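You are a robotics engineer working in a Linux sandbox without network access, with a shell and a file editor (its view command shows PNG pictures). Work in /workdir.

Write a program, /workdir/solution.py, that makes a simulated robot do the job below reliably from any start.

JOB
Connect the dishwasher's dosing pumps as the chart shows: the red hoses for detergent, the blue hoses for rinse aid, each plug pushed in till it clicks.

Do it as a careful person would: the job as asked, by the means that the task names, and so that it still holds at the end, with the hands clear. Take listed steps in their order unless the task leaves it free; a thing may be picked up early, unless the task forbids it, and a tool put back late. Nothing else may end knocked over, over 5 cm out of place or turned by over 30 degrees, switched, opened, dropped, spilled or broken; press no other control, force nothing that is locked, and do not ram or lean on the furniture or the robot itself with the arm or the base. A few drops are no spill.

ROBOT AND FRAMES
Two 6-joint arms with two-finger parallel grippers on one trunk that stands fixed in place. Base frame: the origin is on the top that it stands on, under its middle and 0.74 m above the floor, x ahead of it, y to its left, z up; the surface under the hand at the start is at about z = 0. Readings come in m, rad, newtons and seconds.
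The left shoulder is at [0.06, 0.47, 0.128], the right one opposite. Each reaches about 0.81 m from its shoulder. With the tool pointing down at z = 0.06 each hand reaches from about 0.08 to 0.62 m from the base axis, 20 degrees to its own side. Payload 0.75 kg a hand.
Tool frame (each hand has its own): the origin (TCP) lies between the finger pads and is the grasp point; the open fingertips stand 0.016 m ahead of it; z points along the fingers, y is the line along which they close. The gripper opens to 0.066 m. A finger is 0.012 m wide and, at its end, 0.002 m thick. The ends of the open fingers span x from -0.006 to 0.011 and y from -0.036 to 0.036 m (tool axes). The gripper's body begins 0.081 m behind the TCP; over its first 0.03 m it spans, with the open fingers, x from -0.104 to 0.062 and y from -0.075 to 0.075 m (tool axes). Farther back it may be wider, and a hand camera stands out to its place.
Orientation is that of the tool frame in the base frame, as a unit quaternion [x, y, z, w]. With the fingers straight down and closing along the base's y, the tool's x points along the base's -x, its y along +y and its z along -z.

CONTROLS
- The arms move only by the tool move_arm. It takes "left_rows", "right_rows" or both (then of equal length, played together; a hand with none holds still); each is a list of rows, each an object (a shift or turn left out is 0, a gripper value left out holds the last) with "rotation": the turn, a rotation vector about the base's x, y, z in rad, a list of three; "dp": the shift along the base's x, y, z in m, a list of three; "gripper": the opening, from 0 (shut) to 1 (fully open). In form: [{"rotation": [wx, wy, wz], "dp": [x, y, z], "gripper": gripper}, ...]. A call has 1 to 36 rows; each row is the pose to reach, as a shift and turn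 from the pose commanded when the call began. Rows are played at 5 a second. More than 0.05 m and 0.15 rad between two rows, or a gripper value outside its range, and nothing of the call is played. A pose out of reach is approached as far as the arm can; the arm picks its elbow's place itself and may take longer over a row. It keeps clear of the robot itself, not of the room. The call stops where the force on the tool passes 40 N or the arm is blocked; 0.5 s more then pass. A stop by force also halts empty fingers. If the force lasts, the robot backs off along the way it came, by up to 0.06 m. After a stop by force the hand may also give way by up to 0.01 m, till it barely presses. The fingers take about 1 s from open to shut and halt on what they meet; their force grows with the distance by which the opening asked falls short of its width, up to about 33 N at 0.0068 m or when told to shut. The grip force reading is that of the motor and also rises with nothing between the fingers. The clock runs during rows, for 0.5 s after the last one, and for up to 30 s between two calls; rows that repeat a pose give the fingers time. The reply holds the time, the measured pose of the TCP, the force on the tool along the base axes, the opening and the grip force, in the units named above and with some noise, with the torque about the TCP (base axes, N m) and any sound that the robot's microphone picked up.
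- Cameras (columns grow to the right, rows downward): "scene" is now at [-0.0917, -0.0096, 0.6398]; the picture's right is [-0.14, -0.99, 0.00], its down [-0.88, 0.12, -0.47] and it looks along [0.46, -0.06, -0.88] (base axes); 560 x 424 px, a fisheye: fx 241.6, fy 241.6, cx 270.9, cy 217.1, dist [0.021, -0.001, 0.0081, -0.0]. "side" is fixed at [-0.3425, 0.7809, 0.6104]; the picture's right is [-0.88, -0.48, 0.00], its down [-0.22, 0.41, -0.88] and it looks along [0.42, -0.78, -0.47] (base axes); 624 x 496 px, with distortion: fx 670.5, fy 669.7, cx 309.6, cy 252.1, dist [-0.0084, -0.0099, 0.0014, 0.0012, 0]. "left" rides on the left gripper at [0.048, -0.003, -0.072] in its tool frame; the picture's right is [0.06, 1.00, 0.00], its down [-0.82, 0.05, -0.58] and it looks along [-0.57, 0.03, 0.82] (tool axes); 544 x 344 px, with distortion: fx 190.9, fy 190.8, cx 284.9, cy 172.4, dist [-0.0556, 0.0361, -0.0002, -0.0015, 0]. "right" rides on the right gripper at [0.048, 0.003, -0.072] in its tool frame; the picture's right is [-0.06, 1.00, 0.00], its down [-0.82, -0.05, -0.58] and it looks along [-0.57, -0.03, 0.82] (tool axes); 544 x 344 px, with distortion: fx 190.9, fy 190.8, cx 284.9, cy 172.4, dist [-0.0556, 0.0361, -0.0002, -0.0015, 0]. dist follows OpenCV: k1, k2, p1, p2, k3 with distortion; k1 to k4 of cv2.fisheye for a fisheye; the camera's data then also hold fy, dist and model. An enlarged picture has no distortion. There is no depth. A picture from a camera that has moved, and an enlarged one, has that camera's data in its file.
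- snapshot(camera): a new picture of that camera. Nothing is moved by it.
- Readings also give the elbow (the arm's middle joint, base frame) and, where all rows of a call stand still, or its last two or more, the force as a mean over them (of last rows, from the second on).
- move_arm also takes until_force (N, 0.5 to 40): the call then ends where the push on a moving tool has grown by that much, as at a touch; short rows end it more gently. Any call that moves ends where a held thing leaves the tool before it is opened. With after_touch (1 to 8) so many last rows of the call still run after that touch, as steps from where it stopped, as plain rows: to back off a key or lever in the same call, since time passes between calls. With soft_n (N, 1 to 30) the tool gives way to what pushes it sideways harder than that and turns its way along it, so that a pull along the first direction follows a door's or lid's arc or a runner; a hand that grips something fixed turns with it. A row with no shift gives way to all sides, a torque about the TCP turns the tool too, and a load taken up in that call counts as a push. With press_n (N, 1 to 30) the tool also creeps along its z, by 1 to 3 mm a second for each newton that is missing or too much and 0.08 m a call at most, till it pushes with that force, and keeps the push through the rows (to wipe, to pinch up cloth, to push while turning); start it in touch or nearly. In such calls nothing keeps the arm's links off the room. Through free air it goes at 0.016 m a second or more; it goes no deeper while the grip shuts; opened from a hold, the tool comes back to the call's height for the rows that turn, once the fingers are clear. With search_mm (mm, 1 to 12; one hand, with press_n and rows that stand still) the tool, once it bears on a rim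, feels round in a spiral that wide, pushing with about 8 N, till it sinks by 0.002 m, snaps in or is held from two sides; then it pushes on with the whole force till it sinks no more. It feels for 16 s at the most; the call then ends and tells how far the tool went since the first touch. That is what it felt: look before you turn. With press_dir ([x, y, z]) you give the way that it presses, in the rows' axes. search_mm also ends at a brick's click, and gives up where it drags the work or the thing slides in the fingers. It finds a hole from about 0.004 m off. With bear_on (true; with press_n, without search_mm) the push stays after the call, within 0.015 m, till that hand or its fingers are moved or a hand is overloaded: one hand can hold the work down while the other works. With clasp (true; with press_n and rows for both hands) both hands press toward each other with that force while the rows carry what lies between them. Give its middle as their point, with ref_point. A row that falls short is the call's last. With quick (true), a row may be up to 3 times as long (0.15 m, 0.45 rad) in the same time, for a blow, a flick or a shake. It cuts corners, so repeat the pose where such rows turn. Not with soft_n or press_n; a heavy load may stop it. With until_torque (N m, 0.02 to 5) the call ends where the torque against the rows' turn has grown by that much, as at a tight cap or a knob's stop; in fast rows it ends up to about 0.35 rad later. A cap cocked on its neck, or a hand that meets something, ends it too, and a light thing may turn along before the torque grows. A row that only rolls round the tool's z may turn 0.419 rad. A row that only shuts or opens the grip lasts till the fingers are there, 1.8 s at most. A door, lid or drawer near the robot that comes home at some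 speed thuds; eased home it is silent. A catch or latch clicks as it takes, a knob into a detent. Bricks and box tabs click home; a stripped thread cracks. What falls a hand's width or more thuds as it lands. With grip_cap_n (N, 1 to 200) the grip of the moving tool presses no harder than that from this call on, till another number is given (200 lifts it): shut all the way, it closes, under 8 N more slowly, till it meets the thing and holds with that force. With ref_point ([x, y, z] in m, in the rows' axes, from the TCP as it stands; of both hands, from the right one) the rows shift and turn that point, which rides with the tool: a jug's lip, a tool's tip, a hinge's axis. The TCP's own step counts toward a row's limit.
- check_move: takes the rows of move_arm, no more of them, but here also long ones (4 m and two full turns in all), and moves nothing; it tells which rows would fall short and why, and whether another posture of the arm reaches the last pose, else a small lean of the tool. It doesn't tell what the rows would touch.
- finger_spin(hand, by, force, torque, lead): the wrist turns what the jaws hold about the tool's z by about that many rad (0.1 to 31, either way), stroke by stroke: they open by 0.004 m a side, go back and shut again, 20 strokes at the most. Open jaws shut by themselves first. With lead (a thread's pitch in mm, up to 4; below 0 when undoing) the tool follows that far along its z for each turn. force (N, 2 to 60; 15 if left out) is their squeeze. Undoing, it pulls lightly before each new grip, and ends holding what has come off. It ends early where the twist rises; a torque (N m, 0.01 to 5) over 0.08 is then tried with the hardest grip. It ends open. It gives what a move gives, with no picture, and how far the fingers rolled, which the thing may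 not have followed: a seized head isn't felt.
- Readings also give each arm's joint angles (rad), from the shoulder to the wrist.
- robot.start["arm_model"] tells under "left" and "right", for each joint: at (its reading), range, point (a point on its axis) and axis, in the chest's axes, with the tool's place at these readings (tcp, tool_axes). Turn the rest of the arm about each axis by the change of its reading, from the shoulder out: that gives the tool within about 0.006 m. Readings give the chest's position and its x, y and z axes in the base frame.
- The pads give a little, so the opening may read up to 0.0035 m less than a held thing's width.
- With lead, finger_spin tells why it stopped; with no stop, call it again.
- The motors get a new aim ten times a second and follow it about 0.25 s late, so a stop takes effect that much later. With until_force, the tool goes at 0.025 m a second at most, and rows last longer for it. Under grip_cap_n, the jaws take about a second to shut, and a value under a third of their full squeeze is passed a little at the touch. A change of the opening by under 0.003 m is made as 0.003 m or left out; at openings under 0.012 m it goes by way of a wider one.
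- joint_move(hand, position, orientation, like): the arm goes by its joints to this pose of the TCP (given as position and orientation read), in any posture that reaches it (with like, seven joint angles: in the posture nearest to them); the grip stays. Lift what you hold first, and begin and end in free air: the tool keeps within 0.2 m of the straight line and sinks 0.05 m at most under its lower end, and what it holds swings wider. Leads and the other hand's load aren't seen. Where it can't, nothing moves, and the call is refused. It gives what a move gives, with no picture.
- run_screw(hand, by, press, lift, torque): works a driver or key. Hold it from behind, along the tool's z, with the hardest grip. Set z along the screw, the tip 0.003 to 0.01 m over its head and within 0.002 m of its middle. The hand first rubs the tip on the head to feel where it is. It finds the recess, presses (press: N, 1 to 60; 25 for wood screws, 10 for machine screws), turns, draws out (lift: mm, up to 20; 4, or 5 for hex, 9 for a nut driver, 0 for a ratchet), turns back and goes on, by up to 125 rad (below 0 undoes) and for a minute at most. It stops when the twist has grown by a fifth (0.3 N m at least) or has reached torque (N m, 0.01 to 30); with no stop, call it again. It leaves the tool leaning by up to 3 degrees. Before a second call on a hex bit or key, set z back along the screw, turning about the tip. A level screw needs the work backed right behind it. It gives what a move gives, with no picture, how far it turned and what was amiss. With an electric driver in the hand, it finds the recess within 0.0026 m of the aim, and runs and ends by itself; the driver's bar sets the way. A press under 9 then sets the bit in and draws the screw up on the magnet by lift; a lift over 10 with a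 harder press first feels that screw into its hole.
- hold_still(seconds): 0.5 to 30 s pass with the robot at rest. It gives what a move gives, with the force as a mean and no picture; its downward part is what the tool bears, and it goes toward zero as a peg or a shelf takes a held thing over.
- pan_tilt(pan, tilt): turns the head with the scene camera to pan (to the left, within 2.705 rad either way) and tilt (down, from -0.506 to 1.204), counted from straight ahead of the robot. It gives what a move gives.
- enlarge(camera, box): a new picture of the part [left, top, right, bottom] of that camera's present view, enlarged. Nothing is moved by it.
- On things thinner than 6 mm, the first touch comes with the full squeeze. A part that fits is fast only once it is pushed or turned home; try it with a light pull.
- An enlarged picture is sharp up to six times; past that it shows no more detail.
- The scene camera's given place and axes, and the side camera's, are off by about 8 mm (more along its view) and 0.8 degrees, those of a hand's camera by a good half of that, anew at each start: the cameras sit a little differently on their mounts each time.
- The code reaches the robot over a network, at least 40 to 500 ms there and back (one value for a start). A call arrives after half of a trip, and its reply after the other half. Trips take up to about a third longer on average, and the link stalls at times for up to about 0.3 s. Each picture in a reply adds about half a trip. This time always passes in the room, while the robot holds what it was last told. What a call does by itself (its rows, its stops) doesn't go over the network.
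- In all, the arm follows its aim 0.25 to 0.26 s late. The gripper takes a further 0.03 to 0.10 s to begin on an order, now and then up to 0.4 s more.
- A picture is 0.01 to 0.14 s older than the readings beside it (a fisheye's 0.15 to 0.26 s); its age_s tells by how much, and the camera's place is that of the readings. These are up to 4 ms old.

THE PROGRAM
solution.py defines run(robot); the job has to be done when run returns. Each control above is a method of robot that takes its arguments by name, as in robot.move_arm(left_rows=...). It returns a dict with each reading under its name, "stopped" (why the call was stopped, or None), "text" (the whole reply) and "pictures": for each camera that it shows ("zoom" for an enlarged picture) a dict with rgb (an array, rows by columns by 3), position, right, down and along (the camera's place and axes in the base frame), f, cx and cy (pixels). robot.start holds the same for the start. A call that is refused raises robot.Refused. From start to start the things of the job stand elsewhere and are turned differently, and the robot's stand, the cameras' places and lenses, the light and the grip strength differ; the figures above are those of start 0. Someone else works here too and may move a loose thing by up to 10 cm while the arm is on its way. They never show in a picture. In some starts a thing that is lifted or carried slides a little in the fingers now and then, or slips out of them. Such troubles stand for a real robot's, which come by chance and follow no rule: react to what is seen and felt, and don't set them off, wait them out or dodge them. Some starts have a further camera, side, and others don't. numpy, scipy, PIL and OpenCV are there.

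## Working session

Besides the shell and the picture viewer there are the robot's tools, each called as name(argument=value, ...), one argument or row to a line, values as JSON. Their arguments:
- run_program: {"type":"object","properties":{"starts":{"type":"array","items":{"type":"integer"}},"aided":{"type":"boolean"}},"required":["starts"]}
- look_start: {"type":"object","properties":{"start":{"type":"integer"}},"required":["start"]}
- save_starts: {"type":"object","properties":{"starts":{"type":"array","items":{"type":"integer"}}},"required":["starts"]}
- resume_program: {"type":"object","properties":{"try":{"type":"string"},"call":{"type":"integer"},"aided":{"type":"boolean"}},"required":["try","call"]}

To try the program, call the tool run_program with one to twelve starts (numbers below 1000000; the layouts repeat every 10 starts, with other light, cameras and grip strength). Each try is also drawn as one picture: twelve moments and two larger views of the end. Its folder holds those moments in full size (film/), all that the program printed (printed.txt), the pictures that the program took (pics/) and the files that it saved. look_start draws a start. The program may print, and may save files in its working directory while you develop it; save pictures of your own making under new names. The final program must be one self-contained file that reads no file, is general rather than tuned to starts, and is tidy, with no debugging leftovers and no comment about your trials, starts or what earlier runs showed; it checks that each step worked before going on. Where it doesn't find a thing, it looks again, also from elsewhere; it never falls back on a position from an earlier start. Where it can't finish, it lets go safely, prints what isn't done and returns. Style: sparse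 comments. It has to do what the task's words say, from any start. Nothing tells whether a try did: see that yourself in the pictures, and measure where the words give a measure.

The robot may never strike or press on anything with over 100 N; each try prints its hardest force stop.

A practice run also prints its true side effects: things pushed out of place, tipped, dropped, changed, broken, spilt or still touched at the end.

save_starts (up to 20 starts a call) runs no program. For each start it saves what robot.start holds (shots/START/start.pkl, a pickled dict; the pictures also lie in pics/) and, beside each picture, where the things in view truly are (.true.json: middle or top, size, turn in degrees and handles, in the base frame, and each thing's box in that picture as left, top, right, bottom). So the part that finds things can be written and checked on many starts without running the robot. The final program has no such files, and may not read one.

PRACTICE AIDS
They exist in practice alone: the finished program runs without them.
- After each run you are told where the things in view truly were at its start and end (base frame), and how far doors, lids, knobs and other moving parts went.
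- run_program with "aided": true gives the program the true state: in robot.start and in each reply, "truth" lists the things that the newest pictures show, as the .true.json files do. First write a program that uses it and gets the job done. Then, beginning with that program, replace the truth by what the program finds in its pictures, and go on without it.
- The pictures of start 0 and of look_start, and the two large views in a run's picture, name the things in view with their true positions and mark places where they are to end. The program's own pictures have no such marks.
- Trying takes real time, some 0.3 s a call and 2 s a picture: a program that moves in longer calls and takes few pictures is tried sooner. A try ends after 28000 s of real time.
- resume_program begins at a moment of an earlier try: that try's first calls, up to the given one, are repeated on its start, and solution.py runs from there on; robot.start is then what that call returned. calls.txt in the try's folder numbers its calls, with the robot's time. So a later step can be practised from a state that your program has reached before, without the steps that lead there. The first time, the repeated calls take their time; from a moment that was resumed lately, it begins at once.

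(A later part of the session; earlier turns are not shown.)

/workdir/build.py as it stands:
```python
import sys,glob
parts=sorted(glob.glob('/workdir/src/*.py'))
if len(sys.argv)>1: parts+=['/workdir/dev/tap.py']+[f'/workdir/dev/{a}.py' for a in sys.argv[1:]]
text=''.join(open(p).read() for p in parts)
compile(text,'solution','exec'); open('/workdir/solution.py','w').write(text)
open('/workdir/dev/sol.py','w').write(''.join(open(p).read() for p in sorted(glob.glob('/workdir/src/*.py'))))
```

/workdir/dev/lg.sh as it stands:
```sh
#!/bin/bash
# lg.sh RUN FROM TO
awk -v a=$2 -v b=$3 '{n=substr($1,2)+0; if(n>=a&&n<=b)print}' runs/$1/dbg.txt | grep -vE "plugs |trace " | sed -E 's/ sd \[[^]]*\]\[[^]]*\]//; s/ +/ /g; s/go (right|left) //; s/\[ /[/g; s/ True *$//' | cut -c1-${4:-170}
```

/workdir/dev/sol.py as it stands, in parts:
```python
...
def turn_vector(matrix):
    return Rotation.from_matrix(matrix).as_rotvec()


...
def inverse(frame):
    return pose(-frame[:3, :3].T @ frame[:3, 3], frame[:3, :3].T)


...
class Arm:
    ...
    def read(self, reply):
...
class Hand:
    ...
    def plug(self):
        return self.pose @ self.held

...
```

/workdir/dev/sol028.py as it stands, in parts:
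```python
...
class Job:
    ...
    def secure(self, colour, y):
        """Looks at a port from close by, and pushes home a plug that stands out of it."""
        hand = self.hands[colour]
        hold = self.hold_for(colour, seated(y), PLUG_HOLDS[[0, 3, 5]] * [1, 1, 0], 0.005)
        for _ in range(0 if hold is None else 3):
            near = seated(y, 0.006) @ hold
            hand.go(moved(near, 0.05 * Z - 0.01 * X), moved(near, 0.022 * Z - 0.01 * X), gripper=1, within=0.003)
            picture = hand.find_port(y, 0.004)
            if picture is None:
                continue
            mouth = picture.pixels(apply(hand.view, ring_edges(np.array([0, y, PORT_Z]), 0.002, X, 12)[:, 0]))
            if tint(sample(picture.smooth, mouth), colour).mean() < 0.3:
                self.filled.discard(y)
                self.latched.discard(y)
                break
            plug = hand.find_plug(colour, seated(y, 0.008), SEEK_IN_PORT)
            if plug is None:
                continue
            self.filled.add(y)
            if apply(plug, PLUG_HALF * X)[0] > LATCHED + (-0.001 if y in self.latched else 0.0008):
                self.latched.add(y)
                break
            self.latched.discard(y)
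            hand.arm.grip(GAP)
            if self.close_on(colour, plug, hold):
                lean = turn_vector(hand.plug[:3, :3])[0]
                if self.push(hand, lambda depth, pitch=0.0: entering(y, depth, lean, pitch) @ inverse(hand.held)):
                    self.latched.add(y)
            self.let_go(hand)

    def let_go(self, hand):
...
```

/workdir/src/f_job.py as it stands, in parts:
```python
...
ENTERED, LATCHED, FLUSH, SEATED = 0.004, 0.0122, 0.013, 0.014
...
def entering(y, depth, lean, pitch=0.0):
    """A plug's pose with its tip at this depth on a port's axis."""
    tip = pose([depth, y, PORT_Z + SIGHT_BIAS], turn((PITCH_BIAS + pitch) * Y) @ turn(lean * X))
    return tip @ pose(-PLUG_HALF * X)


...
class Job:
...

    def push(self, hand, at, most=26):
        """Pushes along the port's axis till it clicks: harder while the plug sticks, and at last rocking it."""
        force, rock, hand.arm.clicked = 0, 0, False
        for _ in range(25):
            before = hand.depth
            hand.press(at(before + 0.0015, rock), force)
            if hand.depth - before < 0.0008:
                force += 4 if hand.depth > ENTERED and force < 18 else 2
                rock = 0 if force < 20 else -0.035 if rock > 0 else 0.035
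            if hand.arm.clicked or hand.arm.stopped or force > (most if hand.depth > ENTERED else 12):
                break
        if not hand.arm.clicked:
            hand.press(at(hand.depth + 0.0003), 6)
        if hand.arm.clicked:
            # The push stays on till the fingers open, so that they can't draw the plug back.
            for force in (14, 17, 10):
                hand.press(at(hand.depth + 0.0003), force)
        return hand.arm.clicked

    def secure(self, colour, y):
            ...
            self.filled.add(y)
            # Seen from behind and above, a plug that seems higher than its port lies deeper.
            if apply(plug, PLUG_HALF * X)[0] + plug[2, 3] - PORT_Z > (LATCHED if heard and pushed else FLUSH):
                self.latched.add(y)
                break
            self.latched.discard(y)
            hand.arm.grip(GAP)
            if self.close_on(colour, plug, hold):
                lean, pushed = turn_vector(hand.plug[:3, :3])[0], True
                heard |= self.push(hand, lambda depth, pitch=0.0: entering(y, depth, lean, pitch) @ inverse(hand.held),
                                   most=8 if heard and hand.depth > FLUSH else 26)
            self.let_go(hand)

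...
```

run_program(
  starts=[105,115,125,135,145,155],
  aided=true,
)

```text
start 105: the program ran to its end; ended at 721 s after 478 calls; force stops 1, the hardest at 42 N; side effects: none; picture: runs/032_start105/film.png
truly, at the start (base frame, m): red hose middle [0.128, 0.206, 0.004]; red hose plug middle [0.225, 0.274, 0.007], turned -73.0 degrees; red hose plug middle [0.247, 0.205, 0.007], turned -73.0 degrees; red hose middle [0.143, 0.081, 0.004]; red hose plug middle [0.259, 0.105, 0.007], turned -96.0 degrees; red hose plug middle [0.252, 0.033, 0.007], turned -96.0 degrees; blue hose middle [0.053, -0.204, 0.006]; blue hose plug middle [0.159, -0.24, 0.01], turned 84.0 degrees; blue hose plug middle [0.143, -0.26, 0.01], turned 42.0 degrees; blue hose middle [0.141, -0.073, 0.004]; blue hose plug middle [0.249, -0.016, 0.007], turned -77.0 degrees; blue hose plug middle [0.254, -0.083, 0.007], turned -76.0 degrees
truly, at the end (base frame, m): red hose middle [0.18, 0.284, 0.022]; red hose plug middle [0.29, 0.35, 0.04], turned -88.0 degrees; red hose plug middle [0.29, 0.219, 0.04], turned -91.0 degrees; red hose middle [0.179, 0.109, 0.022]; red hose plug middle [0.29, 0.165, 0.04], turned -91.0 degrees; red hose plug middle [0.29, 0.05, 0.04], turned -90.0 degrees; blue hose middle [0.184, -0.217, 0.03]; blue hose plug middle [0.29, -0.31, 0.04], turned 90.0 degrees; blue hose plug middle [0.29, -0.125, 0.04], turned 90.0 degrees; blue hose middle [0.183, -0.094, 0.022]; blue hose plug middle [0.29, -0.01, 0.04], turned -90.0 degrees; blue hose plug middle [0.29, -0.179, 0.04], turned -91.0 degrees
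All eight plugs are clicked in as the chart shows.
|28:0.199+|74:0.33+|120:0.03m+|185:0.145+|232:-0.03+|281:-0.199+|322:-0.33+|366:-0.145+|408:j........

start 115: the program ran to its end; ended at 578 s after 414 calls; force stops 0; side effects: none; picture: runs/032_start115/film.png
truly, at the start (base frame, m): red hose middle [0.128, 0.206, 0.004]; red hose plug middle [0.225, 0.274, 0.007], turned -73.0 degrees; red hose plug middle [0.247, 0.205, 0.007], turned -73.0 degrees; red hose middle [0.143, 0.081, 0.004]; red hose plug middle [0.26, 0.105, 0.007], turned -96.0 degrees; red hose plug middle [0.252, 0.033, 0.007], turned -96.0 degrees; blue hose middle [0.053, -0.204, 0.006]; blue hose plug middle [0.158, -0.24, 0.01], turned 84.0 degrees; blue hose plug middle [0.143, -0.26, 0.01], turned 42.0 degrees; blue hose middle [0.141, -0.073, 0.004]; blue hose plug middle [0.249, -0.016, 0.007], turned -77.0 degrees; blue hose plug middle [0.254, -0.084, 0.007], turned -76.0 degrees
truly, at the end (base frame, m): red hose middle [0.18, 0.285, 0.022]; red hose plug middle [0.29, 0.35, 0.04], turned -90.0 degrees; red hose plug middle [0.29, 0.219, 0.04], turned -91.0 degrees; red hose middle [0.179, 0.108, 0.022]; red hose plug middle [0.29, 0.165, 0.04], turned -91.0 degrees; red hose plug middle [0.29, 0.05, 0.04], turned -90.0 degrees; blue hose middle [0.184, -0.218, 0.029]; blue hose plug middle [0.29, -0.31, 0.04], turned 88.0 degrees; blue hose plug middle [0.29, -0.125, 0.04], turned 91.0 degrees; blue hose middle [0.183, -0.094, 0.022]; blue hose plug middle [0.29, -0.01, 0.04], turned -90.0 degrees; blue hose plug middle [0.29, -0.179, 0.04], turned -90.0 degrees
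All eight plugs are clicked in as the chart shows.
|28:0.199+|68:0.33+|109:0.03+|150:0.145+|196:-0.03+|238:-0.199+|279:-0.33+|323:-0.145+|367:........

start 125: the program ran to its end; ended at 544 s after 414 calls; force stops 1, the hardest at 40 N; side effects: none; picture: runs/032_start125/film.png
truly, at the start (base frame, m): red hose middle [0.128, 0.206, 0.004]; red hose plug middle [0.225, 0.274, 0.007], turned -73.0 degrees; red hose plug middle [0.247, 0.205, 0.007], turned -73.0 degrees; red hose middle [0.143, 0.081, 0.004]; red hose plug middle [0.259, 0.105, 0.007], turned -96.0 degrees; red hose plug middle [0.252, 0.033, 0.007], turned -96.0 degrees; blue hose middle [0.053, -0.204, 0.006]; blue hose plug middle [0.159, -0.24, 0.01], turned 84.0 degrees; blue hose plug middle [0.143, -0.26, 0.01], turned 42.0 degrees; blue hose middle [0.141, -0.073, 0.004]; blue hose plug middle [0.249, -0.016, 0.007], turned -77.0 degrees; blue hose plug middle [0.254, -0.083, 0.007], turned -76.0 degrees
truly, at the end (base frame, m): red hose middle [0.18, 0.284, 0.022]; red hose plug middle [0.29, 0.35, 0.04], turned -90.0 degrees; red hose plug middle [0.29, 0.219, 0.04], turned -90.0 degrees; red hose middle [0.179, 0.108, 0.022]; red hose plug middle [0.29, 0.165, 0.04], turned -90.0 degrees; red hose plug middle [0.29, 0.05, 0.04], turned -90.0 degrees; blue hose middle [0.184, -0.218, 0.03]; blue hose plug middle [0.29, -0.31, 0.04], turned 89.0 degrees; blue hose plug middle [0.29, -0.125, 0.04], turned 91.0 degrees; blue hose middle [0.183, -0.094, 0.022]; blue hose plug middle [0.29, -0.01, 0.04], turned -90.0 degrees; blue hose plug middle [0.29, -0.179, 0.04], turned -90.0 degrees
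All eight plugs are clicked in as the chart shows.
|28:0.199+|67:0.33+|108:0.03+|150:0.145+|194:-0.03+|236:-0.199+|279:-0.33+|323:-0.145+|365:........

start 135: the program ran to its end; ended at 578 s after 438 calls; force stops 0; side effects: none; picture: runs/032_start135/film.png
truly, at the start (base frame, m): red hose middle [0.128, 0.206, 0.004]; red hose plug middle [0.225, 0.274, 0.007], turned -73.0 degrees; red hose plug middle [0.247, 0.205, 0.007], turned -73.0 degrees; red hose middle [0.143, 0.081, 0.004]; red hose plug middle [0.259, 0.105, 0.007], turned -96.0 degrees; red hose plug middle [0.252, 0.033, 0.007], turned -96.0 degrees; blue hose middle [0.053, -0.204, 0.006]; blue hose plug middle [0.159, -0.24, 0.01], turned 84.0 degrees; blue hose plug middle [0.143, -0.26, 0.01], turned 42.0 degrees; blue hose middle [0.141, -0.073, 0.004]; blue hose plug middle [0.249, -0.016, 0.007], turned -77.0 degrees; blue hose plug middle [0.254, -0.083, 0.007], turned -76.0 degrees
truly, at the end (base frame, m): red hose middle [0.18, 0.284, 0.021]; red hose plug middle [0.29, 0.35, 0.04], turned -90.0 degrees; red hose plug middle [0.29, 0.219, 0.04], turned -90.0 degrees; red hose middle [0.179, 0.109, 0.022]; red hose plug middle [0.29, 0.165, 0.04], turned -91.0 degrees; red hose plug middle [0.29, 0.05, 0.04], turned -91.0 degrees; blue hose middle [0.184, -0.217, 0.029]; blue hose plug middle [0.29, -0.31, 0.04], turned 89.0 degrees; blue hose plug middle [0.29, -0.125, 0.04], turned 90.0 degrees; blue hose middle [0.183, -0.094, 0.022]; blue hose plug middle [0.29, -0.01, 0.04], turned -89.0 degrees; blue hose plug middle [0.29, -0.179, 0.04], turned -91.0 degrees
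All eight plugs are clicked in as the chart shows.
|28:0.33+|66:0.199 NOINS|85:0.199+|131:0.03+|175:0.145+|215:-0.03+|260:-0.199+|306:-0.33+|348:-0.145+|391:........

start 145: the program ran to its end; ended at 630 s after 472 calls; force stops 1, the hardest at 40 N; side effects: none; picture: runs/032_start145/film.png
truly, at the start (base frame, m): red hose middle [0.128, 0.206, 0.004]; red hose plug middle [0.225, 0.274, 0.007], turned -73.0 degrees; red hose plug middle [0.247, 0.205, 0.007], turned -73.0 degrees; red hose middle [0.143, 0.081, 0.004]; red hose plug middle [0.259, 0.105, 0.007], turned -96.0 degrees; red hose plug middle [0.252, 0.033, 0.007], turned -96.0 degrees; blue hose middle [0.053, -0.204, 0.006]; blue hose plug middle [0.159, -0.24, 0.01], turned 84.0 degrees; blue hose plug middle [0.143, -0.26, 0.01], turned 42.0 degrees; blue hose middle [0.141, -0.073, 0.004]; blue hose plug middle [0.249, -0.016, 0.007], turned -77.0 degrees; blue hose plug middle [0.254, -0.083, 0.007], turned -76.0 degrees
truly, at the end (base frame, m): red hose middle [0.18, 0.285, 0.022]; red hose plug middle [0.29, 0.35, 0.04], turned -89.0 degrees; red hose plug middle [0.29, 0.219, 0.04], turned -91.0 degrees; red hose middle [0.179, 0.109, 0.022]; red hose plug middle [0.29, 0.166, 0.04], turned -92.0 degrees; red hose plug middle [0.29, 0.05, 0.04], turned -91.0 degrees; blue hose middle [0.184, -0.218, 0.03]; blue hose plug middle [0.29, -0.31, 0.04], turned 89.0 degrees; blue hose plug middle [0.29, -0.126, 0.04], turned 92.0 degrees; blue hose middle [0.183, -0.095, 0.023]; blue hose plug middle [0.29, -0.01, 0.04], turned -89.0 degrees; blue hose plug middle [0.29, -0.179, 0.04], turned -90.0 degrees
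All eight plugs are clicked in as the chart shows.
|28:0.199+|74:0.33j+|137:0.03m+|196:0.145+|236:-0.03+|274:-0.199+|316:-0.33+|358:-0.145+|402:j........

start 155: the program ran to its end; ended at 587 s after 442 calls; force stops 0; side effects: none; picture: runs/032_start155/film.png
truly, at the start (base frame, m): red hose middle [0.128, 0.206, 0.004]; red hose plug middle [0.225, 0.274, 0.007], turned -73.0 degrees; red hose plug middle [0.247, 0.205, 0.007], turned -73.0 degrees; red hose middle [0.143, 0.081, 0.004]; red hose plug middle [0.259, 0.105, 0.007], turned -96.0 degrees; red hose plug middle [0.252, 0.033, 0.007], turned -96.0 degrees; blue hose middle [0.053, -0.204, 0.006]; blue hose plug middle [0.159, -0.24, 0.01], turned 84.0 degrees; blue hose plug middle [0.143, -0.26, 0.01], turned 42.0 degrees; blue hose middle [0.141, -0.073, 0.004]; blue hose plug middle [0.249, -0.016, 0.007], turned -77.0 degrees; blue hose plug middle [0.254, -0.083, 0.007], turned -76.0 degrees
truly, at the end (base frame, m): red hose middle [0.18, 0.285, 0.022]; red hose plug middle [0.29, 0.35, 0.04], turned -90.0 degrees; red hose plug middle [0.29, 0.219, 0.04], turned -91.0 degrees; red hose middle [0.179, 0.108, 0.022]; red hose plug middle [0.29, 0.165, 0.04], turned -90.0 degrees; red hose plug middle [0.29, 0.05, 0.04], turned -90.0 degrees; blue hose middle [0.184, -0.217, 0.031]; blue hose plug middle [0.29, -0.31, 0.04], turned 90.0 degrees; blue hose plug middle [0.29, -0.125, 0.04], turned 90.0 degrees; blue hose middle [0.183, -0.095, 0.023]; blue hose plug middle [0.29, -0.01, 0.04], turned -89.0 degrees; blue hose plug middle [0.29, -0.179, 0.04], turned -90.0 degrees
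All eight plugs are clicked in as the chart shows.
|28:0.199+|74:0.33+|114:0.03+|159:0.145+|199:-0.03+|244:-0.199m+|302:-0.33+|350:-0.145+|394:........
```

```bash
cd /workdir; grep -h "stopped" runs/032_*/dbg.txt | cut -c1-150; echo; dev/lg.sh 032_start105 408 432 130; echo; dev/lg.sh 032_start145 84 137 130; echo;  dev/lg.sh 032_start145 402 425 130
```

```text
[426]   press 22 [13.6 -0.6  0.2] T[14. -0.  0.] 1 0 E[-0.4 -0.9  0.2] [ 3.3 -0.6 -3.8]  stopped in row 3 (left hand): the force on the tool passed it
[317]   press 17 [14.9 -0.5  1.2] T[14.  1.  0.] 178 1 E[ 0.9 -1.2  1.4] [-1.7  0.5  1.6]  stopped in row 3 (right hand): the force on the tool passed
[108]   press 18 [ 8.4  0.1 -0.7] T[ 8. -0. -2.] -2 6 E[ 0.4 -0.1  1.7] [ 1.  -0.1  3.6]  stopped in row 3 (left hand): the force on the tool passed i

[408] TASKS []
[409] reaches True [-19.7 330. 52.6][0. 
[409] HOLD [0. -35. 0.]
[411] [-37.7 330. 74.6] miss [0.9 -0.2 0.5] F [3.2 1.1 -8.5]
[412] rig True [-5.4 5.6 -3.3 -17. 56.2 55.8] (share 0.68 n 97) 
[413] plug [-11.7 329.9 40.2][-1. 0. 0.6]truth [0.29, 0.35, 0.04] 1.0 91 (share 0.58 n 180)
[415] [-21.4 330. 58.8] miss [-1. 0.6 -0.1] F [-2.3 -1.7 7.3]
[416] plug [-12. 329.3 39.6][-1. 0.3 0.3]truth [0.29, 0.35, 0.04] 1.0 91 (share 0.27 n 86)
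[417] [-21.6 329.5 52.2] miss [-0.3 0.5 -0.4] F [-2.5 -0.4 5.2]
[419] plug [-12. 329.5 39.1][-1.4 0.3 -0.6]truth [0.29, 0.35, 0.04] 0.0 92 (share 0.27 n 87)
[419] grip True 0.0137 [-8.4 -0.1 -6.1] [-0.3 -0. -0.9] 0.27
[420] press 0 [12.3 -0.4 0.5] T[14. -0. 0.] 1 0 E[-1.7 -0.5 0.8] [-2.9 6.1 -9.4] 
[421] press 4 [12.4 -0.5 0.3] T[14. -0. 0.] 1 0 E[-1.6 -0.7 0.6] [-17.1 10.5 5.9] 
[422] press 8 [12.4 -0.6 0.2] T[14. -0. 0.] 1 0 E[-1.6 -0.6 0.5] [-21.2 0.7 4.4] 
[423] press 12 [12.3 -0.5 0.1] T[14. -0. 0.] 1 0 E[-1.7 -0.7 0.4] [-18.6 2.4 8. ] 
[424] press 16 [12.5 -0.6 0.2] T[14. -0. 0.] 1 0 E[-1.5 -0.6 0.5] [-25. -0.4 2. ] 
[425] press 20 [13.1 0.5 -0.2] T[14. -0. 0.] 2 -1 E[-0.9 0.2 1.1] [-24.7 5.3 -11.7] 
[426] press 22 [13.6 -0.6 0.2] T[14. -0. 0.] 1 0 E[-0.4 -0.9 0.2] [3.3 -0.6 -3.8] stopped in row 3 (left hand): the force on the t
[427] press 6 [13.8 -0.2 0.2] T[14. -0. 0.] 2 0 E[-0.2 -0.5 0.5] [-8.9 -2.1 -5.1] 
[427] PUSH False
[429] [-32.4 329.6 83.9] miss [-1. -0.1 -0.6] F [3.9 -0.9 -9.7] True tip [0.5 0.3 31.4]
[430] [-37.7 330. 74.6] miss [-0.3 -0. 0.2] F [0.1 -0.8 7.1]
[431] rig True [-4.7 5.4 -3.2 -19.8 64. 62.3] (share 0.69 n 91) 
[432] plug [-11.1 329.5 40.6][-2.9 2.2 1.4]truth [0.29, 0.35, 0.04] 2.0 90 (share 0.60 n 188)
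[432] SECURE 0.33

[84] reaches True [-58.8 329.9 51.6][0. 
[85] [-58.8 329.9 51.6] miss [0.1 -2.4 2.4] F [-4.3 -1.8 6.9] True tip [-24. -3. 2.7]
[86] plug [-48.1 327.4 41.6][-1. 0.5 -0.8]truth [0.249, 0.346, 0.04] -1.0 91 (share 0.66 n 209)
[86] grip True 0.0137 [-9.3 -0.1 -6.6] [-0.1 -0. 0.5] 0.66
[87] rig True [3.1 5.3 -0.9 -12.2 67.3 67.3] (share 0.83 n 89) tip [-27.3 -4.5 1.3]
[88] [-48.9 329.9 51.6] miss [0.9 0.1 0.4] F [-8.1 6.9 1.1] True tip [-13.1 0.4 0.9]
[89] plug [-37.3 330.2 40. ][-0.2 0.4 0.4]truth [0.263, 0.35, 0.038] 0.0 92 (share 0.31 n 99)
[89] grip True 0.0137 [-9.2 -0.1 -6.7] [-0.1 0. 0.5] 0.31
[90] rig True [3.1 5.7 -1.2 -13.2 69.2 67.6] (share 0.86 n 88) tip [-13.3 0.5 -0.3]
[94] [-37.7 329.9 51.6] miss [-0.8 1.1 -0.8] F [2.5 1.1 5.8] True tip [-3.8 1. -0.5]
[95] press 0 [-1.7 -0.2 0.4] T[-2. -0. -2.] 0 2 E[0.3 -0.2 2.8] [-5.5 6.6 1.1] 
[96] press 0 [-0.2 -1.4 0.7] T[0. -1. -2.] -1 2 E[-0.2 -0.3 2.9] [-0.4 -1.1 5.5] 
[97] press 0 [0.1 -0.7 -0.6] T[0. -1. -3.] -1 2 E[0.1 0.4 2.8] [-16.1 9.6 5.3] 
[98] press 2 [0.2 -0.6 -0.5] T[0. -1. -3.] -1 2 E[0.2 0.4 2.9] [-16.2 4.6 1.6] 
[99] press 4 [0.4 -0.5 -0.3] T[1. -1. -2.] -1 2 E[-0.6 0.4 2.1] [-15.5 6.9 3.1] 
[100] press 6 [0.9 -0.2 -0.1] T[1. -0. -2.] -1 2 E[-0.1 -0.3 2.3] [-13.9 -2.6 6.4] 
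[101] press 8 [1.2 -0.5 0.4] T[2. -0. -2.] -1 3 E[-0.8 -0.6 2.7] [-16.5 -2.3 9.1] 
[102] press 10 [3.3 0. 0.7] T[4. -0. -1.] -1 3 E[-0.7 0. 1.9] [-10.3 5.2 0.2] 
[103] press 10 [6. 0.1 0.9] T[6. -0. -1.] -1 3 E[0. 0.1 2.1] [-11.7 5.8 -3.8] 
[104] press 10 [7. -0. 0.6] T[8. -0. -1.] -1 3 E[-1. -0.2 1.8] [-19.6 -0.3 9.1] 
[105] press 10 [7.9 0.1 0.1] T[8. -0. -1.] -1 4 E[-0.1 0. 1.5] [-28.1 8.4 3.1] 
[106] press 10 [7.9 0. -0.1] T[8. -0. -2.] -1 4 E[-0.1 -0.2 2.3] [-23.2 -2.3 13.7] 
[107] press 14 [8.1 0. -0.4] T[8. -0. -2.] -2 5 E[0.1 -0. 2. ] [-24.4 -0.7 9.8] 
[108] press 18 [8.4 0.1 -0.7] T[8. -0. -2.] -2 6 E[0.4 -0.1 1.7] [1. -0.1 3.6] stopped in row 3 (left hand): the force on the tool
[109] press 6 [8.3 0.1 -0.7] T[8. -0. -2.] -2 6 E[0.3 0.2 1.7] [-6.1 -10.8 -1.4] 
[109] PUSH False
[111] [-48.7 329.9 51.6] miss [0. -0.8 0.8] F [1. 2.9 -6.6] True tip [-14. -0.9 1. ]
[112] plug [-38.8 329. 40.5][-0.3 -1.4 -0.5]truth [0.262, 0.349, 0.039] -2.0 94 (share 0.64 n 199)
[112] grip True 0.0137 [-9.1 -0.1 -6.8] [-0.4 -2.2 0.2] 0.64
[113] rig True [3.2 6. -1. -13.7 70.7 68.4] (share 0.87 n 85) tip [-14.6 -1. 1.5]
[114] [-37. 329.8 51.5] miss [-0.1 0.3 -0.2] F [-7.8 6.2 0.6] True tip [-3.1 0.5 0.2]
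[115] press 0 [-2.1 0.2 -1.2] T[-3. -1. -3.] -1 1 E[0.9 1.3 2.2] [-4.4 2. -4.3] 
[116] press 0 [-0.4 -0.6 0.8] T[-1. -1. -2.] -1 2 E[0.6 0.5 2.9] [-5.9 5.6 0.5] 
[117] press 0 [0.3 0. -0.3] T[0. -1. -3.] -1 2 E[0.3 1.1 3. ] [-11.8 7. 3.5] 
[118] press 2 [0.2 -0. -0.3] T[0. -1. -3.] -1 2 E[0.2 1. 3. ] [-15.9 8.9 3.7] 
[119] press 4 [0.4 0.1 -0.3] T[0. -1. -3.] 0 2 E[0.4 1.1 3. ] [-18.8 7.2 3. ] 
[120] press 6 [2.5 0.5 1.4] T[2. -0. -1.] 0 3 E[0.5 0.3 2.6] [-8.8 8.1 1. ] 
[121] press 6 [4.8 0.7 1.2] T[4. -0. -1.] 0 3 E[0.8 0.5 2.3] [-17.2 8.3 3.8] 
[122] press 6 [6.9 0.7 1.2] T[7. -0. -1.] 0 3 E[-0.1 0.4 2.3] [-13.8 7.4 2.8] 
[123] press 6 [7.4 0.6 1. ] T[7. -0. -1.] 0 4 E[0.4 0.3 2.2] [-22.5 8.9 7.2] 
[124] press 10 [7.7 1.1 -0. ] T[7. -0. -2.] -1 4 E[0.7 0.8 2.3] [-22.2 8. 7.5] 
[125] press 14 [7.9 1.2 -0.1] T[7. -0. -2.] -1 5 E[0.9 1. 2.3] [-28.9 7.1 3. ] 
[126] press 18 [8.2 1.3 -0. ] T[8. -0. -2.] -1 5 E[0.2 1. 2.3] [-31. 8.7 8.9] 
[127] press 20 [9.7 1.7 0.5] T[9. -0. -1.] 0 3 E[0.7 1.4 2.5] [-22.6 5.2 -9.9] 
[128] press 20 [13.3 1.7 0.6] T[12. -0. -1.] 0 2 E[1.3 1.5 2.6] [-20.3 7.8 -3.2] 
[129] press 20 [14.7 1.8 0.2] T[14. -0. -1.] 0 2 E[0.8 1.5 2.3] [-37. 11.1 4.7] snap 
[130] press 14 [14. 1.1 0.4] T[14. -0. -1.] -1 4 E[0. 0.9 1.7] [-23.2 2.1 16.1] 
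[131] press 17 [14.1 1.1 0.6] T[14. -0. -1.] -1 4 E[0.1 0.8 1.8] [-25.8 12.2 4.1] 
[132] press 10 [14.1 1.1 0.3] T[14. -0. -1.] -1 4 E[0.1 0.9 1.7] [-21.5 3.4 5. ] 
[132] PUSH
[132] INSERT
[134] [-29.4 328.7 86. ] miss [-0.3 0. -0.5] F [4.6 -0.3 -9.9] True tip [4.4 -1.4 34.4]
[135] [-101.6 454.2 300. ] miss [-0.8 -1.3 1.9] F [-4.6 -2.9 -10.8]
[137] TASKS [(0.19, 0.0, 'r', '[-45. 13.]', 0.03, True, 0), (0.22, 0.0, 'r', '[-39. 85.]', 0.145, True, 0), (0.25, 0.0, 'b', '[-48

[402] TASKS []
[403] reaches True [-19.7 330. 52.6][0. 
[403] HOLD [0. -35. 0.]
[405] [-37.7 330. 74.6] miss [1. -0.7 -0. ] F [-2. 9.6 -1.4]
[406] rig True [3.4 4.8 -2.3 -18.5 75.6 68.3] (share 0.80 n 104) 
[407] plug [-11. 329.9 39.9][-0.2 0.2 0.4]truth [0.29, 0.35, 0.039] 0.0 92 (share 0.66 n 228)
[409] [-20.6 329.9 58.5] miss [-0.4 -0.2 -0.5] F [-1.8 -2.6 7.1]
[410] plug [-11. 329.1 39.6][-0.3 0.5 0.2]truth [0.29, 0.35, 0.039] 0.0 92 (share 0.20 n 65)
[411] [-20.6 329.1 52.3] miss [0.4 0.3 -0.1] F [-2.3 -2.7 6.2]
[413] plug [-11.1 329.6 39.2][-0.3 0.3 -1. ]truth [0.29, 0.35, 0.039] -2.0 93 (share 0.57 n 181)
[413] grip True 0.0137 [-8.4 -0.1 -6.7] [-0.3 -0.3 -0.7] 0.57
[414] press 0 [13.4 -0.5 0.2] T[14. -0. -1.] -1 2 E[-0.6 -0.5 1.5] [-11.2 7.6 1.6] 
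[415] press 4 [13.6 -0.5 0.2] T[14. -0. -1.] 0 2 E[-0.4 -0.6 1.5] [-16.1 7.9 3.5] 
[416] press 8 [13.6 -0.6 0.2] T[14. -0. -1.] 0 2 E[-0.4 -0.6 1.5] [-23.4 2.4 5. ] 
[417] press 12 [13.6 -0.4 0.2] T[14. -0. -1.] 0 2 E[-0.4 -0.6 1.5] [-24.9 7.8 5.2] 
[418] press 16 [13.6 -0.4 0.1] T[14. -0. -1.] 0 2 E[-0.4 -0.6 1.4] [-28.7 -1.2 11. ] 
[419] press 20 [14.3 -0.1 -0.3] T[14. -0. 0.] 1 1 E[0.3 -0.2 0.9] [-30.7 0.5 -3.9] 
[420] press 22 [16.3 -1.2 1. ] T[14. -0. 0.] 0 1 E[2.3 -1.5 0.5] [-22.6 0.8 9. ] 
[421] press 22 [16.8 -1.2 0.8] T[14. -0. 0.] 0 1 E[2.8 -1.4 0.4] [-32.3 -2.5 12.1] 
[422] press 24 [17.9 -0.2 -0.2] T[14. -0. 0.] 1 0 E[4. -0.3 0.9] [-28.5 -2.6 -10.4] 
[423] press 24 [18.1 -0.1 -0.8] T[14. -0. 0.] 1 0 E[4.2 -0.3 0.5] [-28.2 -7.5 -0.3] 
[424] press 26 [20. -1.1 1. ] T[14. -0. 0.] 0 0 E[6. -1.2 0.7] [-27. 2.5 8.9] 
[425] press 26 [20.7 -1.2 0.9] T[14. -0. 0.] 0 0 E[6.7 -1.3 0.5] [-34.7 -4.1 9.5] 
```

```bash
cd /workdir; python3 - <<'E'
def sub(f,a,b):
    s=open(f).read(); assert s.count(a)==1,(f,a,s.count(a)); open(f,'w').write(s.replace(a,b))
f='src/f_job.py'
sub(f,'''                lean, pushed = turn_vector(hand.plug[:3, :3])[0], True
                heard |= self.push(hand, lambda depth, pitch=0.0: entering(y, depth, lean, pitch) @ inverse(hand.held),
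                                   most=8 if heard and hand.depth > FLUSH else 26)
''','''                lean = turn_vector(hand.plug[:3, :3])[0]
                heard |= self.push(hand, lambda depth, pitch=0.0: entering(y, depth, lean, pitch) @ inverse(hand.held),
                                   most=12 if heard and not pushed else 26)
                pushed = True
''')
sub(f,'def push(self, hand, at, most=26):','def push(self, hand, at, most=26):')
E
dev/lg.sh 032_start135 66 85 140; echo; dev/lg.sh 032_start105 130 165 120; echo;  dev/lg.sh 032_start145 148 170 120
```

```text
[66] TASKS [(-3.0, 0.01, 'r', '[-51. 186.]', 0.199, True, 0), (0.22, 0.0, 'r', '[-45. 13.]', 0.03, True, 0), (0.25, 0.0, 'r', '[-39. 85.]', 
[67] reaches True [-59.4 190.9 19.2][37. 
[67] HOLD [0. -35. 0.]
[68] [-59.4 190.9 49.2] miss [1.8 1.9 -2.5] F [-1.4 -2.4 6.2]
[69] plug [-59.7 186.8 7.6][1.5 0.8 -29.7]truth [0.249, 0.206, 0.008] -29.0 90 (share 0.85 n 265)
[70] [-68. 191.3 25.6] miss [0.6 0.7 0.3] F [2.4 0.9 4.8]
[71] plug [-60.2 186.3 6.9][1.2 0.9 -29.9]truth [0.249, 0.206, 0.008] -29.0 90 (share 0.85 n 267)
[72] [-68.5 190.9 18.9] miss [0.1 0.9 -0.3] F [1.2 -1.6 6.1]
[74] plug [-60.9 185.7 6.2][1.2 1.3 -30.3]truth [0.248, 0.205, 0.007] -29.0 90 (share 0.77 n 241)
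[74] grip True 0.0137 [-8.3 -0.1 -6.8] [-0.2 0.6 0.1] 0.77
[74] PICK True [-51. 186. 7.4][0. 0. -30.] 0.199
[75] reaches True [-58.1 198.8 51.4][0. 
[76] [-58.1 198.8 51.4] miss [-0.7 0.8 0.1] F [1. -1.4 5.9] True tip [-24.7 1. 0.6]
[77] plug None (share 0.32 n 103)
[77] grip False 0.0137 [-8.3 -0.1 -6.8] [-0.2 0.6 0.1] 0.32
[77] INSERT False
[78] [-69.6 190.4 25.3] miss [-1.4 -2.2 1. ] F [-1.7 -1.3 8.7] True tip [-41.8 25.9 -25.5]
[79] [-69.6 190.4 19.3] miss [0.7 -3.5 3.9] F [-0.7 1.4 13.8] True tip [-39.3 25. -28.2]
[80] [-69.6 190.4 23.9] miss [-0.6 0.5 -0.5] F [0.2 -3.2 -2.2] True tip [-40.8 -24.8 -28.5]
[82] [-81.5 197.9 54.3] miss [2.5 -0.2 -1.7] F [2.1 -1.2 -8.5] True tip [-49.3 -17.7 0.9]
[83] [-90.9 441.9 300. ] miss [-2.6 -3.5 5.9] F [-6. -1.2 -11.1]
[85] TASKS [(-3.0, 0.0, 'r', '[-51. 187.]', 0.199, True, 0), (0.22, 0.0, 'r', '[-45. 13.]', 0.03, True, 0), (0.24, 0.0, 'r', '[-39. 85.]', 0

[131] plug [-53.8 10.6 7.5][-0.8 0.2 -7.1]truth [0.252, 0.031, 0.008] -7.0 90 (share 0.78 n 245)
[131] grip True 0.0137 [-8.1 -0.2 -6.7] [0.2 -0. -0.3] 0.78
[131] PICK True [-46. 13. 7.4][0. 0. -6.] 0.03
[132] reaches True [-57.7 29.9 51.5][-0. 
[133] [-57.7 29.9 51.5] miss [0.5 1.3 0.5] F [-1.2 -2.7 4.7] True tip [-23.5 1.3 0.8]
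[134] plug [-47.4 31.3 40.1][0.3 0.5 -0.1]truth [0.256, 0.052, 0.039] 0.0 90 (share 0.81 n 252)
[134] grip True 0.0137 [-8.2 -0.2 -6.8] [0.2 -0.1 -0.3] 0.81
[135] rig True [-0.1 6.9 -2.7 -7.6 47.1 59.3] (share 0.70 n 77) tip [-19.5 1.8 -0.6]
[137] [-47.8 29.9 51.5] miss [-0.3 -0.2 -0.7] F [-0.6 7. -4. ] True tip [-14.3 -0.2 -0.3]
[138] plug [-38.7 29.5 39.3][0. 0.4 -0.1]truth [0.261, 0.05, 0.039] 0.0 90 (share 0.80 n 251)
[138] grip True 0.0137 [-8.2 -0.1 -6.8] [0.2 -0.1 -0.3] 0.80
[139] rig True [0.3 6.9 -2.6 -7.3 47.1 59.6] (share 0.70 n 68) tip [-14.4 -0.6 -0.6]
[143] [-36.7 29.9 51.5] miss [0.4 -2.2 2.7] F [-1. -1.4 -5.5] True tip [-2.5 -2. 3. ]
[144] press 0 [-2.3 2.3 -2.7] T[-3. 2. -4.] 0 0 E[0.7 0.4 1.6] [1.8 -16.8 -4.4] 
[145] press 2 [0.7 3.7 -2.5] T[0. 4. -4.] 0 0 E[0.7 -0.3 1.8] [-3.9 8.5 1.1] 
[146] press 2 [0.8 3.3 -2.2] T[0. 3. -3.] 1 0 E[0.8 0.2 1.1] [-4.8 11.6 2.1] 
[147] press 4 [0.9 3.2 -2.2] T[0. 3. -3.] 1 -1 E[0.9 0.1 1.1] [-9. 17. 1.] 
[148] press 6 [0.9 3. -2.2] T[0. 3. -3.] 1 -1 E[0.9 -0.1 1.1] [-12.7 13.9 2.2] 
[149] press 8 [0.9 3. -2.3] T[0. 3. -3.] 1 -1 E[1. -0.2 1.1] [-13.5 11.3 1. ] 
[150] press 10 [0.9 2.7 -2.3] T[0. 2. -3.] 1 -1 E[0.9 0.6 1.2] [-16.2 15.2 -1.4] 
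[151] press 12 [0.8 2.8 -2.3] T[0. 2. -3.] 1 -1 E[0.8 0.6 1.2] [-13.3 2.1 2.7] 
[152] press 6 [1. 2. -1.6] T[0. 1. -2.] 1 0 E[1. 0.8 0.8] [-5.8 2.6 -2.2] 
[152] PUSH False
[155] [-47.7 29.9 51.5] miss [0. -0.2 0.7] F [-0.4 1.8 2.5] True tip [-14. -0.2 0.9]
[156] plug [-38. 30.2 40.4][-0. 0.8 0.3]truth [0.262, 0.05, 0.039] 1.0 90 (share 0.79 n 248)
[156] grip True 0.0137 [-8.2 -0.1 -6.7] [0.1 -0.2 0. ] 0.79
[157] rig True [0.2 6.9 -3. -6.6 47.4 60. ] (share 0.71 n 65) tip [-14. 0.3 -0.5]
[161] [-36.7 29.9 51.5] miss [0.1 0.3 -1.4] F [2.9 -14.3 -4.8] True tip [-3. 0.3 -1.3]
[162] press 0 [-1.1 0.7 -0.1] T[-2. 0. -1.] 1 0 E[0.9 0.4 1.1] [1.3 -8.3 -5.7] 
[163] press 0 [0.4 -0.3 1.7] T[0. -1. 1.] 1 0 E[0.4 0.4 0.9] [-1.2 -0.7 -5. ] 
[164] press 0 [1.5 0. 0.9] T[1. 0. 0.] 1 0 E[0.5 -0.2 1.1] [1.2 -6.6 1.4] 
[165] press 0 [2.8 0.3 0.7] T[2. 0. 0.] 1 0 E[0.8 0.1 1. ] [-5. 10.7 2.2] 

[148] reaches True [-58.3 29.8 50.6][0. 
[149] [-58.3 29.8 50.6] miss [-0.9 -0.3 0.6] F [-0.1 -2.4 5.2] True tip [-24.9 -0.4 1. ]
[150] plug [-49.3 29.7 39.1][-0.3 0.6 -0.3]truth [0.255, 0.05, 0.037] -1.0 91 (share 0.80 n 255)
[150] grip True 0.0137 [-8.6 -0.1 -7.6] [-0.2 0.4 0.3] 0.80
[151] rig True [7.9 6. -1.5 -3.3 64.5 66.6] (share 0.81 n 101) tip [-20.5 -0.2 -1.5]
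[154] [-48.3 29.8 50.6] miss [0.9 0. 0.5] F [0.3 8. -3.2] True tip [-13.1 0.3 0.9]
[155] plug [-37.5 30. 39.9][-0.2 0.4 0.3]truth [0.262, 0.05, 0.039] 0.0 91 (share 0.80 n 255)
[155] grip True 0.0137 [-8.6 -0.1 -7.6] [-0.2 0.4 0.3] 0.80
[156] rig True [7.8 6.3 -1.6 -5.1 64.4 65.4] (share 0.81 n 99) tip [-13.7 0.3 -0.4]
[157] [-37.3 29.8 50.6] miss [-0.6 -0.1 0.1] F [-1.8 9.6 2.8] True tip [-3.7 -0.1 0.4]
[158] press 0 [-2.2 -0.2 -1. ] T[-2. 0. -3.] -1 1 E[-0.2 -0.2 2.3] [-2.8 12.2 2.2] 
[159] press 0 [0.5 0.4 -0.2] T[0. 1. -2.] -1 1 E[0.5 -0.6 1.9] [2.1 -12. -4.5] 
[160] press 0 [1.4 -1. 1.5] T[1. -1. -1.] -1 1 E[0.4 0. 2.6] [-1.7 2.5 -4.9] 
[161] press 0 [1.1 -0.4 0.7] T[1. 0. -1.] -1 1 E[0.1 -0.4 2. ] [0.4 -11.8 -1. ] 
[162] press 2 [1.2 -0.4 0.7] T[1. 0. -2.] -1 1 E[0.2 -0.3 2.9] [-6. 2. 7.] 
[163] press 4 [1.2 -0.5 0.7] T[1. 0. -1.] -1 1 E[0.2 -0.4 2. ] [-8.2 13.6 2. ] 
[164] press 6 [1.4 -0.4 0.8] T[1. 0. -1.] -1 1 E[0.4 -0.4 2.1] [-7.2 -6.9 6.2] 
[165] press 8 [1.6 -0.2 0.9] T[1. 0. -1.] -1 1 E[0.6 -0.3 2.1] [-13.1 7.1 5.9] 
[166] press 10 [1.7 -0.2 1. ] T[2. 0. -1.] -1 1 E[-0.3 -0.2 2.2] [-14. 7.7 2.8] 
[167] press 12 [2.1 -0.3 0.8] T[2. 0. -1.] -1 1 E[0.1 -0.3 2. ] [-16.4 -1.9 6.7] 
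[168] press 6 [3.1 0. 1.4] T[3. 0. -1.] -1 2 E[0.1 0. 2.6] [-3.5 -11.7 -1.1] 
[168] PUSH False
[170] [-48.3 29.8 50.6] miss [-0.6 -0.2 -1.1] F [1.6 -16.6 -4.9] True tip [-14.7 -0.2 -0.9]
```

```bash
cd /workdir; cat dev/drop.py; python3 build.py dbg drop; awk 'length>120' dev/sol.py
```

```text
import random
_insert = Job.insert; DROPS = {}
def insert(self, colour, y):
    hand = self.hands[colour]
    rnd = random.Random(int(1e4 * abs(y + 1) + 1e5 * abs(self.robot.start['left_wrist_force'][0] + self.robot.start['right_wrist_force'][1] * 7 + self.robot.start['left_position'][0])) + DROPS.get(y, 0))
    DROPS[y] = DROPS.get(y, 0) + 1
    if DROPS[y] == 1 and rnd.random() < 0.75:
        at = lambda d: entering(y, d, 0) @ inverse(hand.held)
        lifted = moved(hand.pose, [min(0, at(-0.024)[0, 3] - hand.pose[0, 3]), 0, 0.06])
        way = [lifted] + between(lifted, moved(at(-0.024), 0.03 * Z), 0.02, 0.3) + [at(-0.024)]
        hand.go(*way[:rnd.randint(max(1, len(way) // 2), len(way))], pace=0.02)
        hand.arm.grip(0.5); hand.go(moved(hand.pose, 0.03 * Z)); hand.arm.grip(0)
        P('DROPPED', y); SHORT.append('D')
        return False
    return _insert(self, colour, y)
Job.insert = insert
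```

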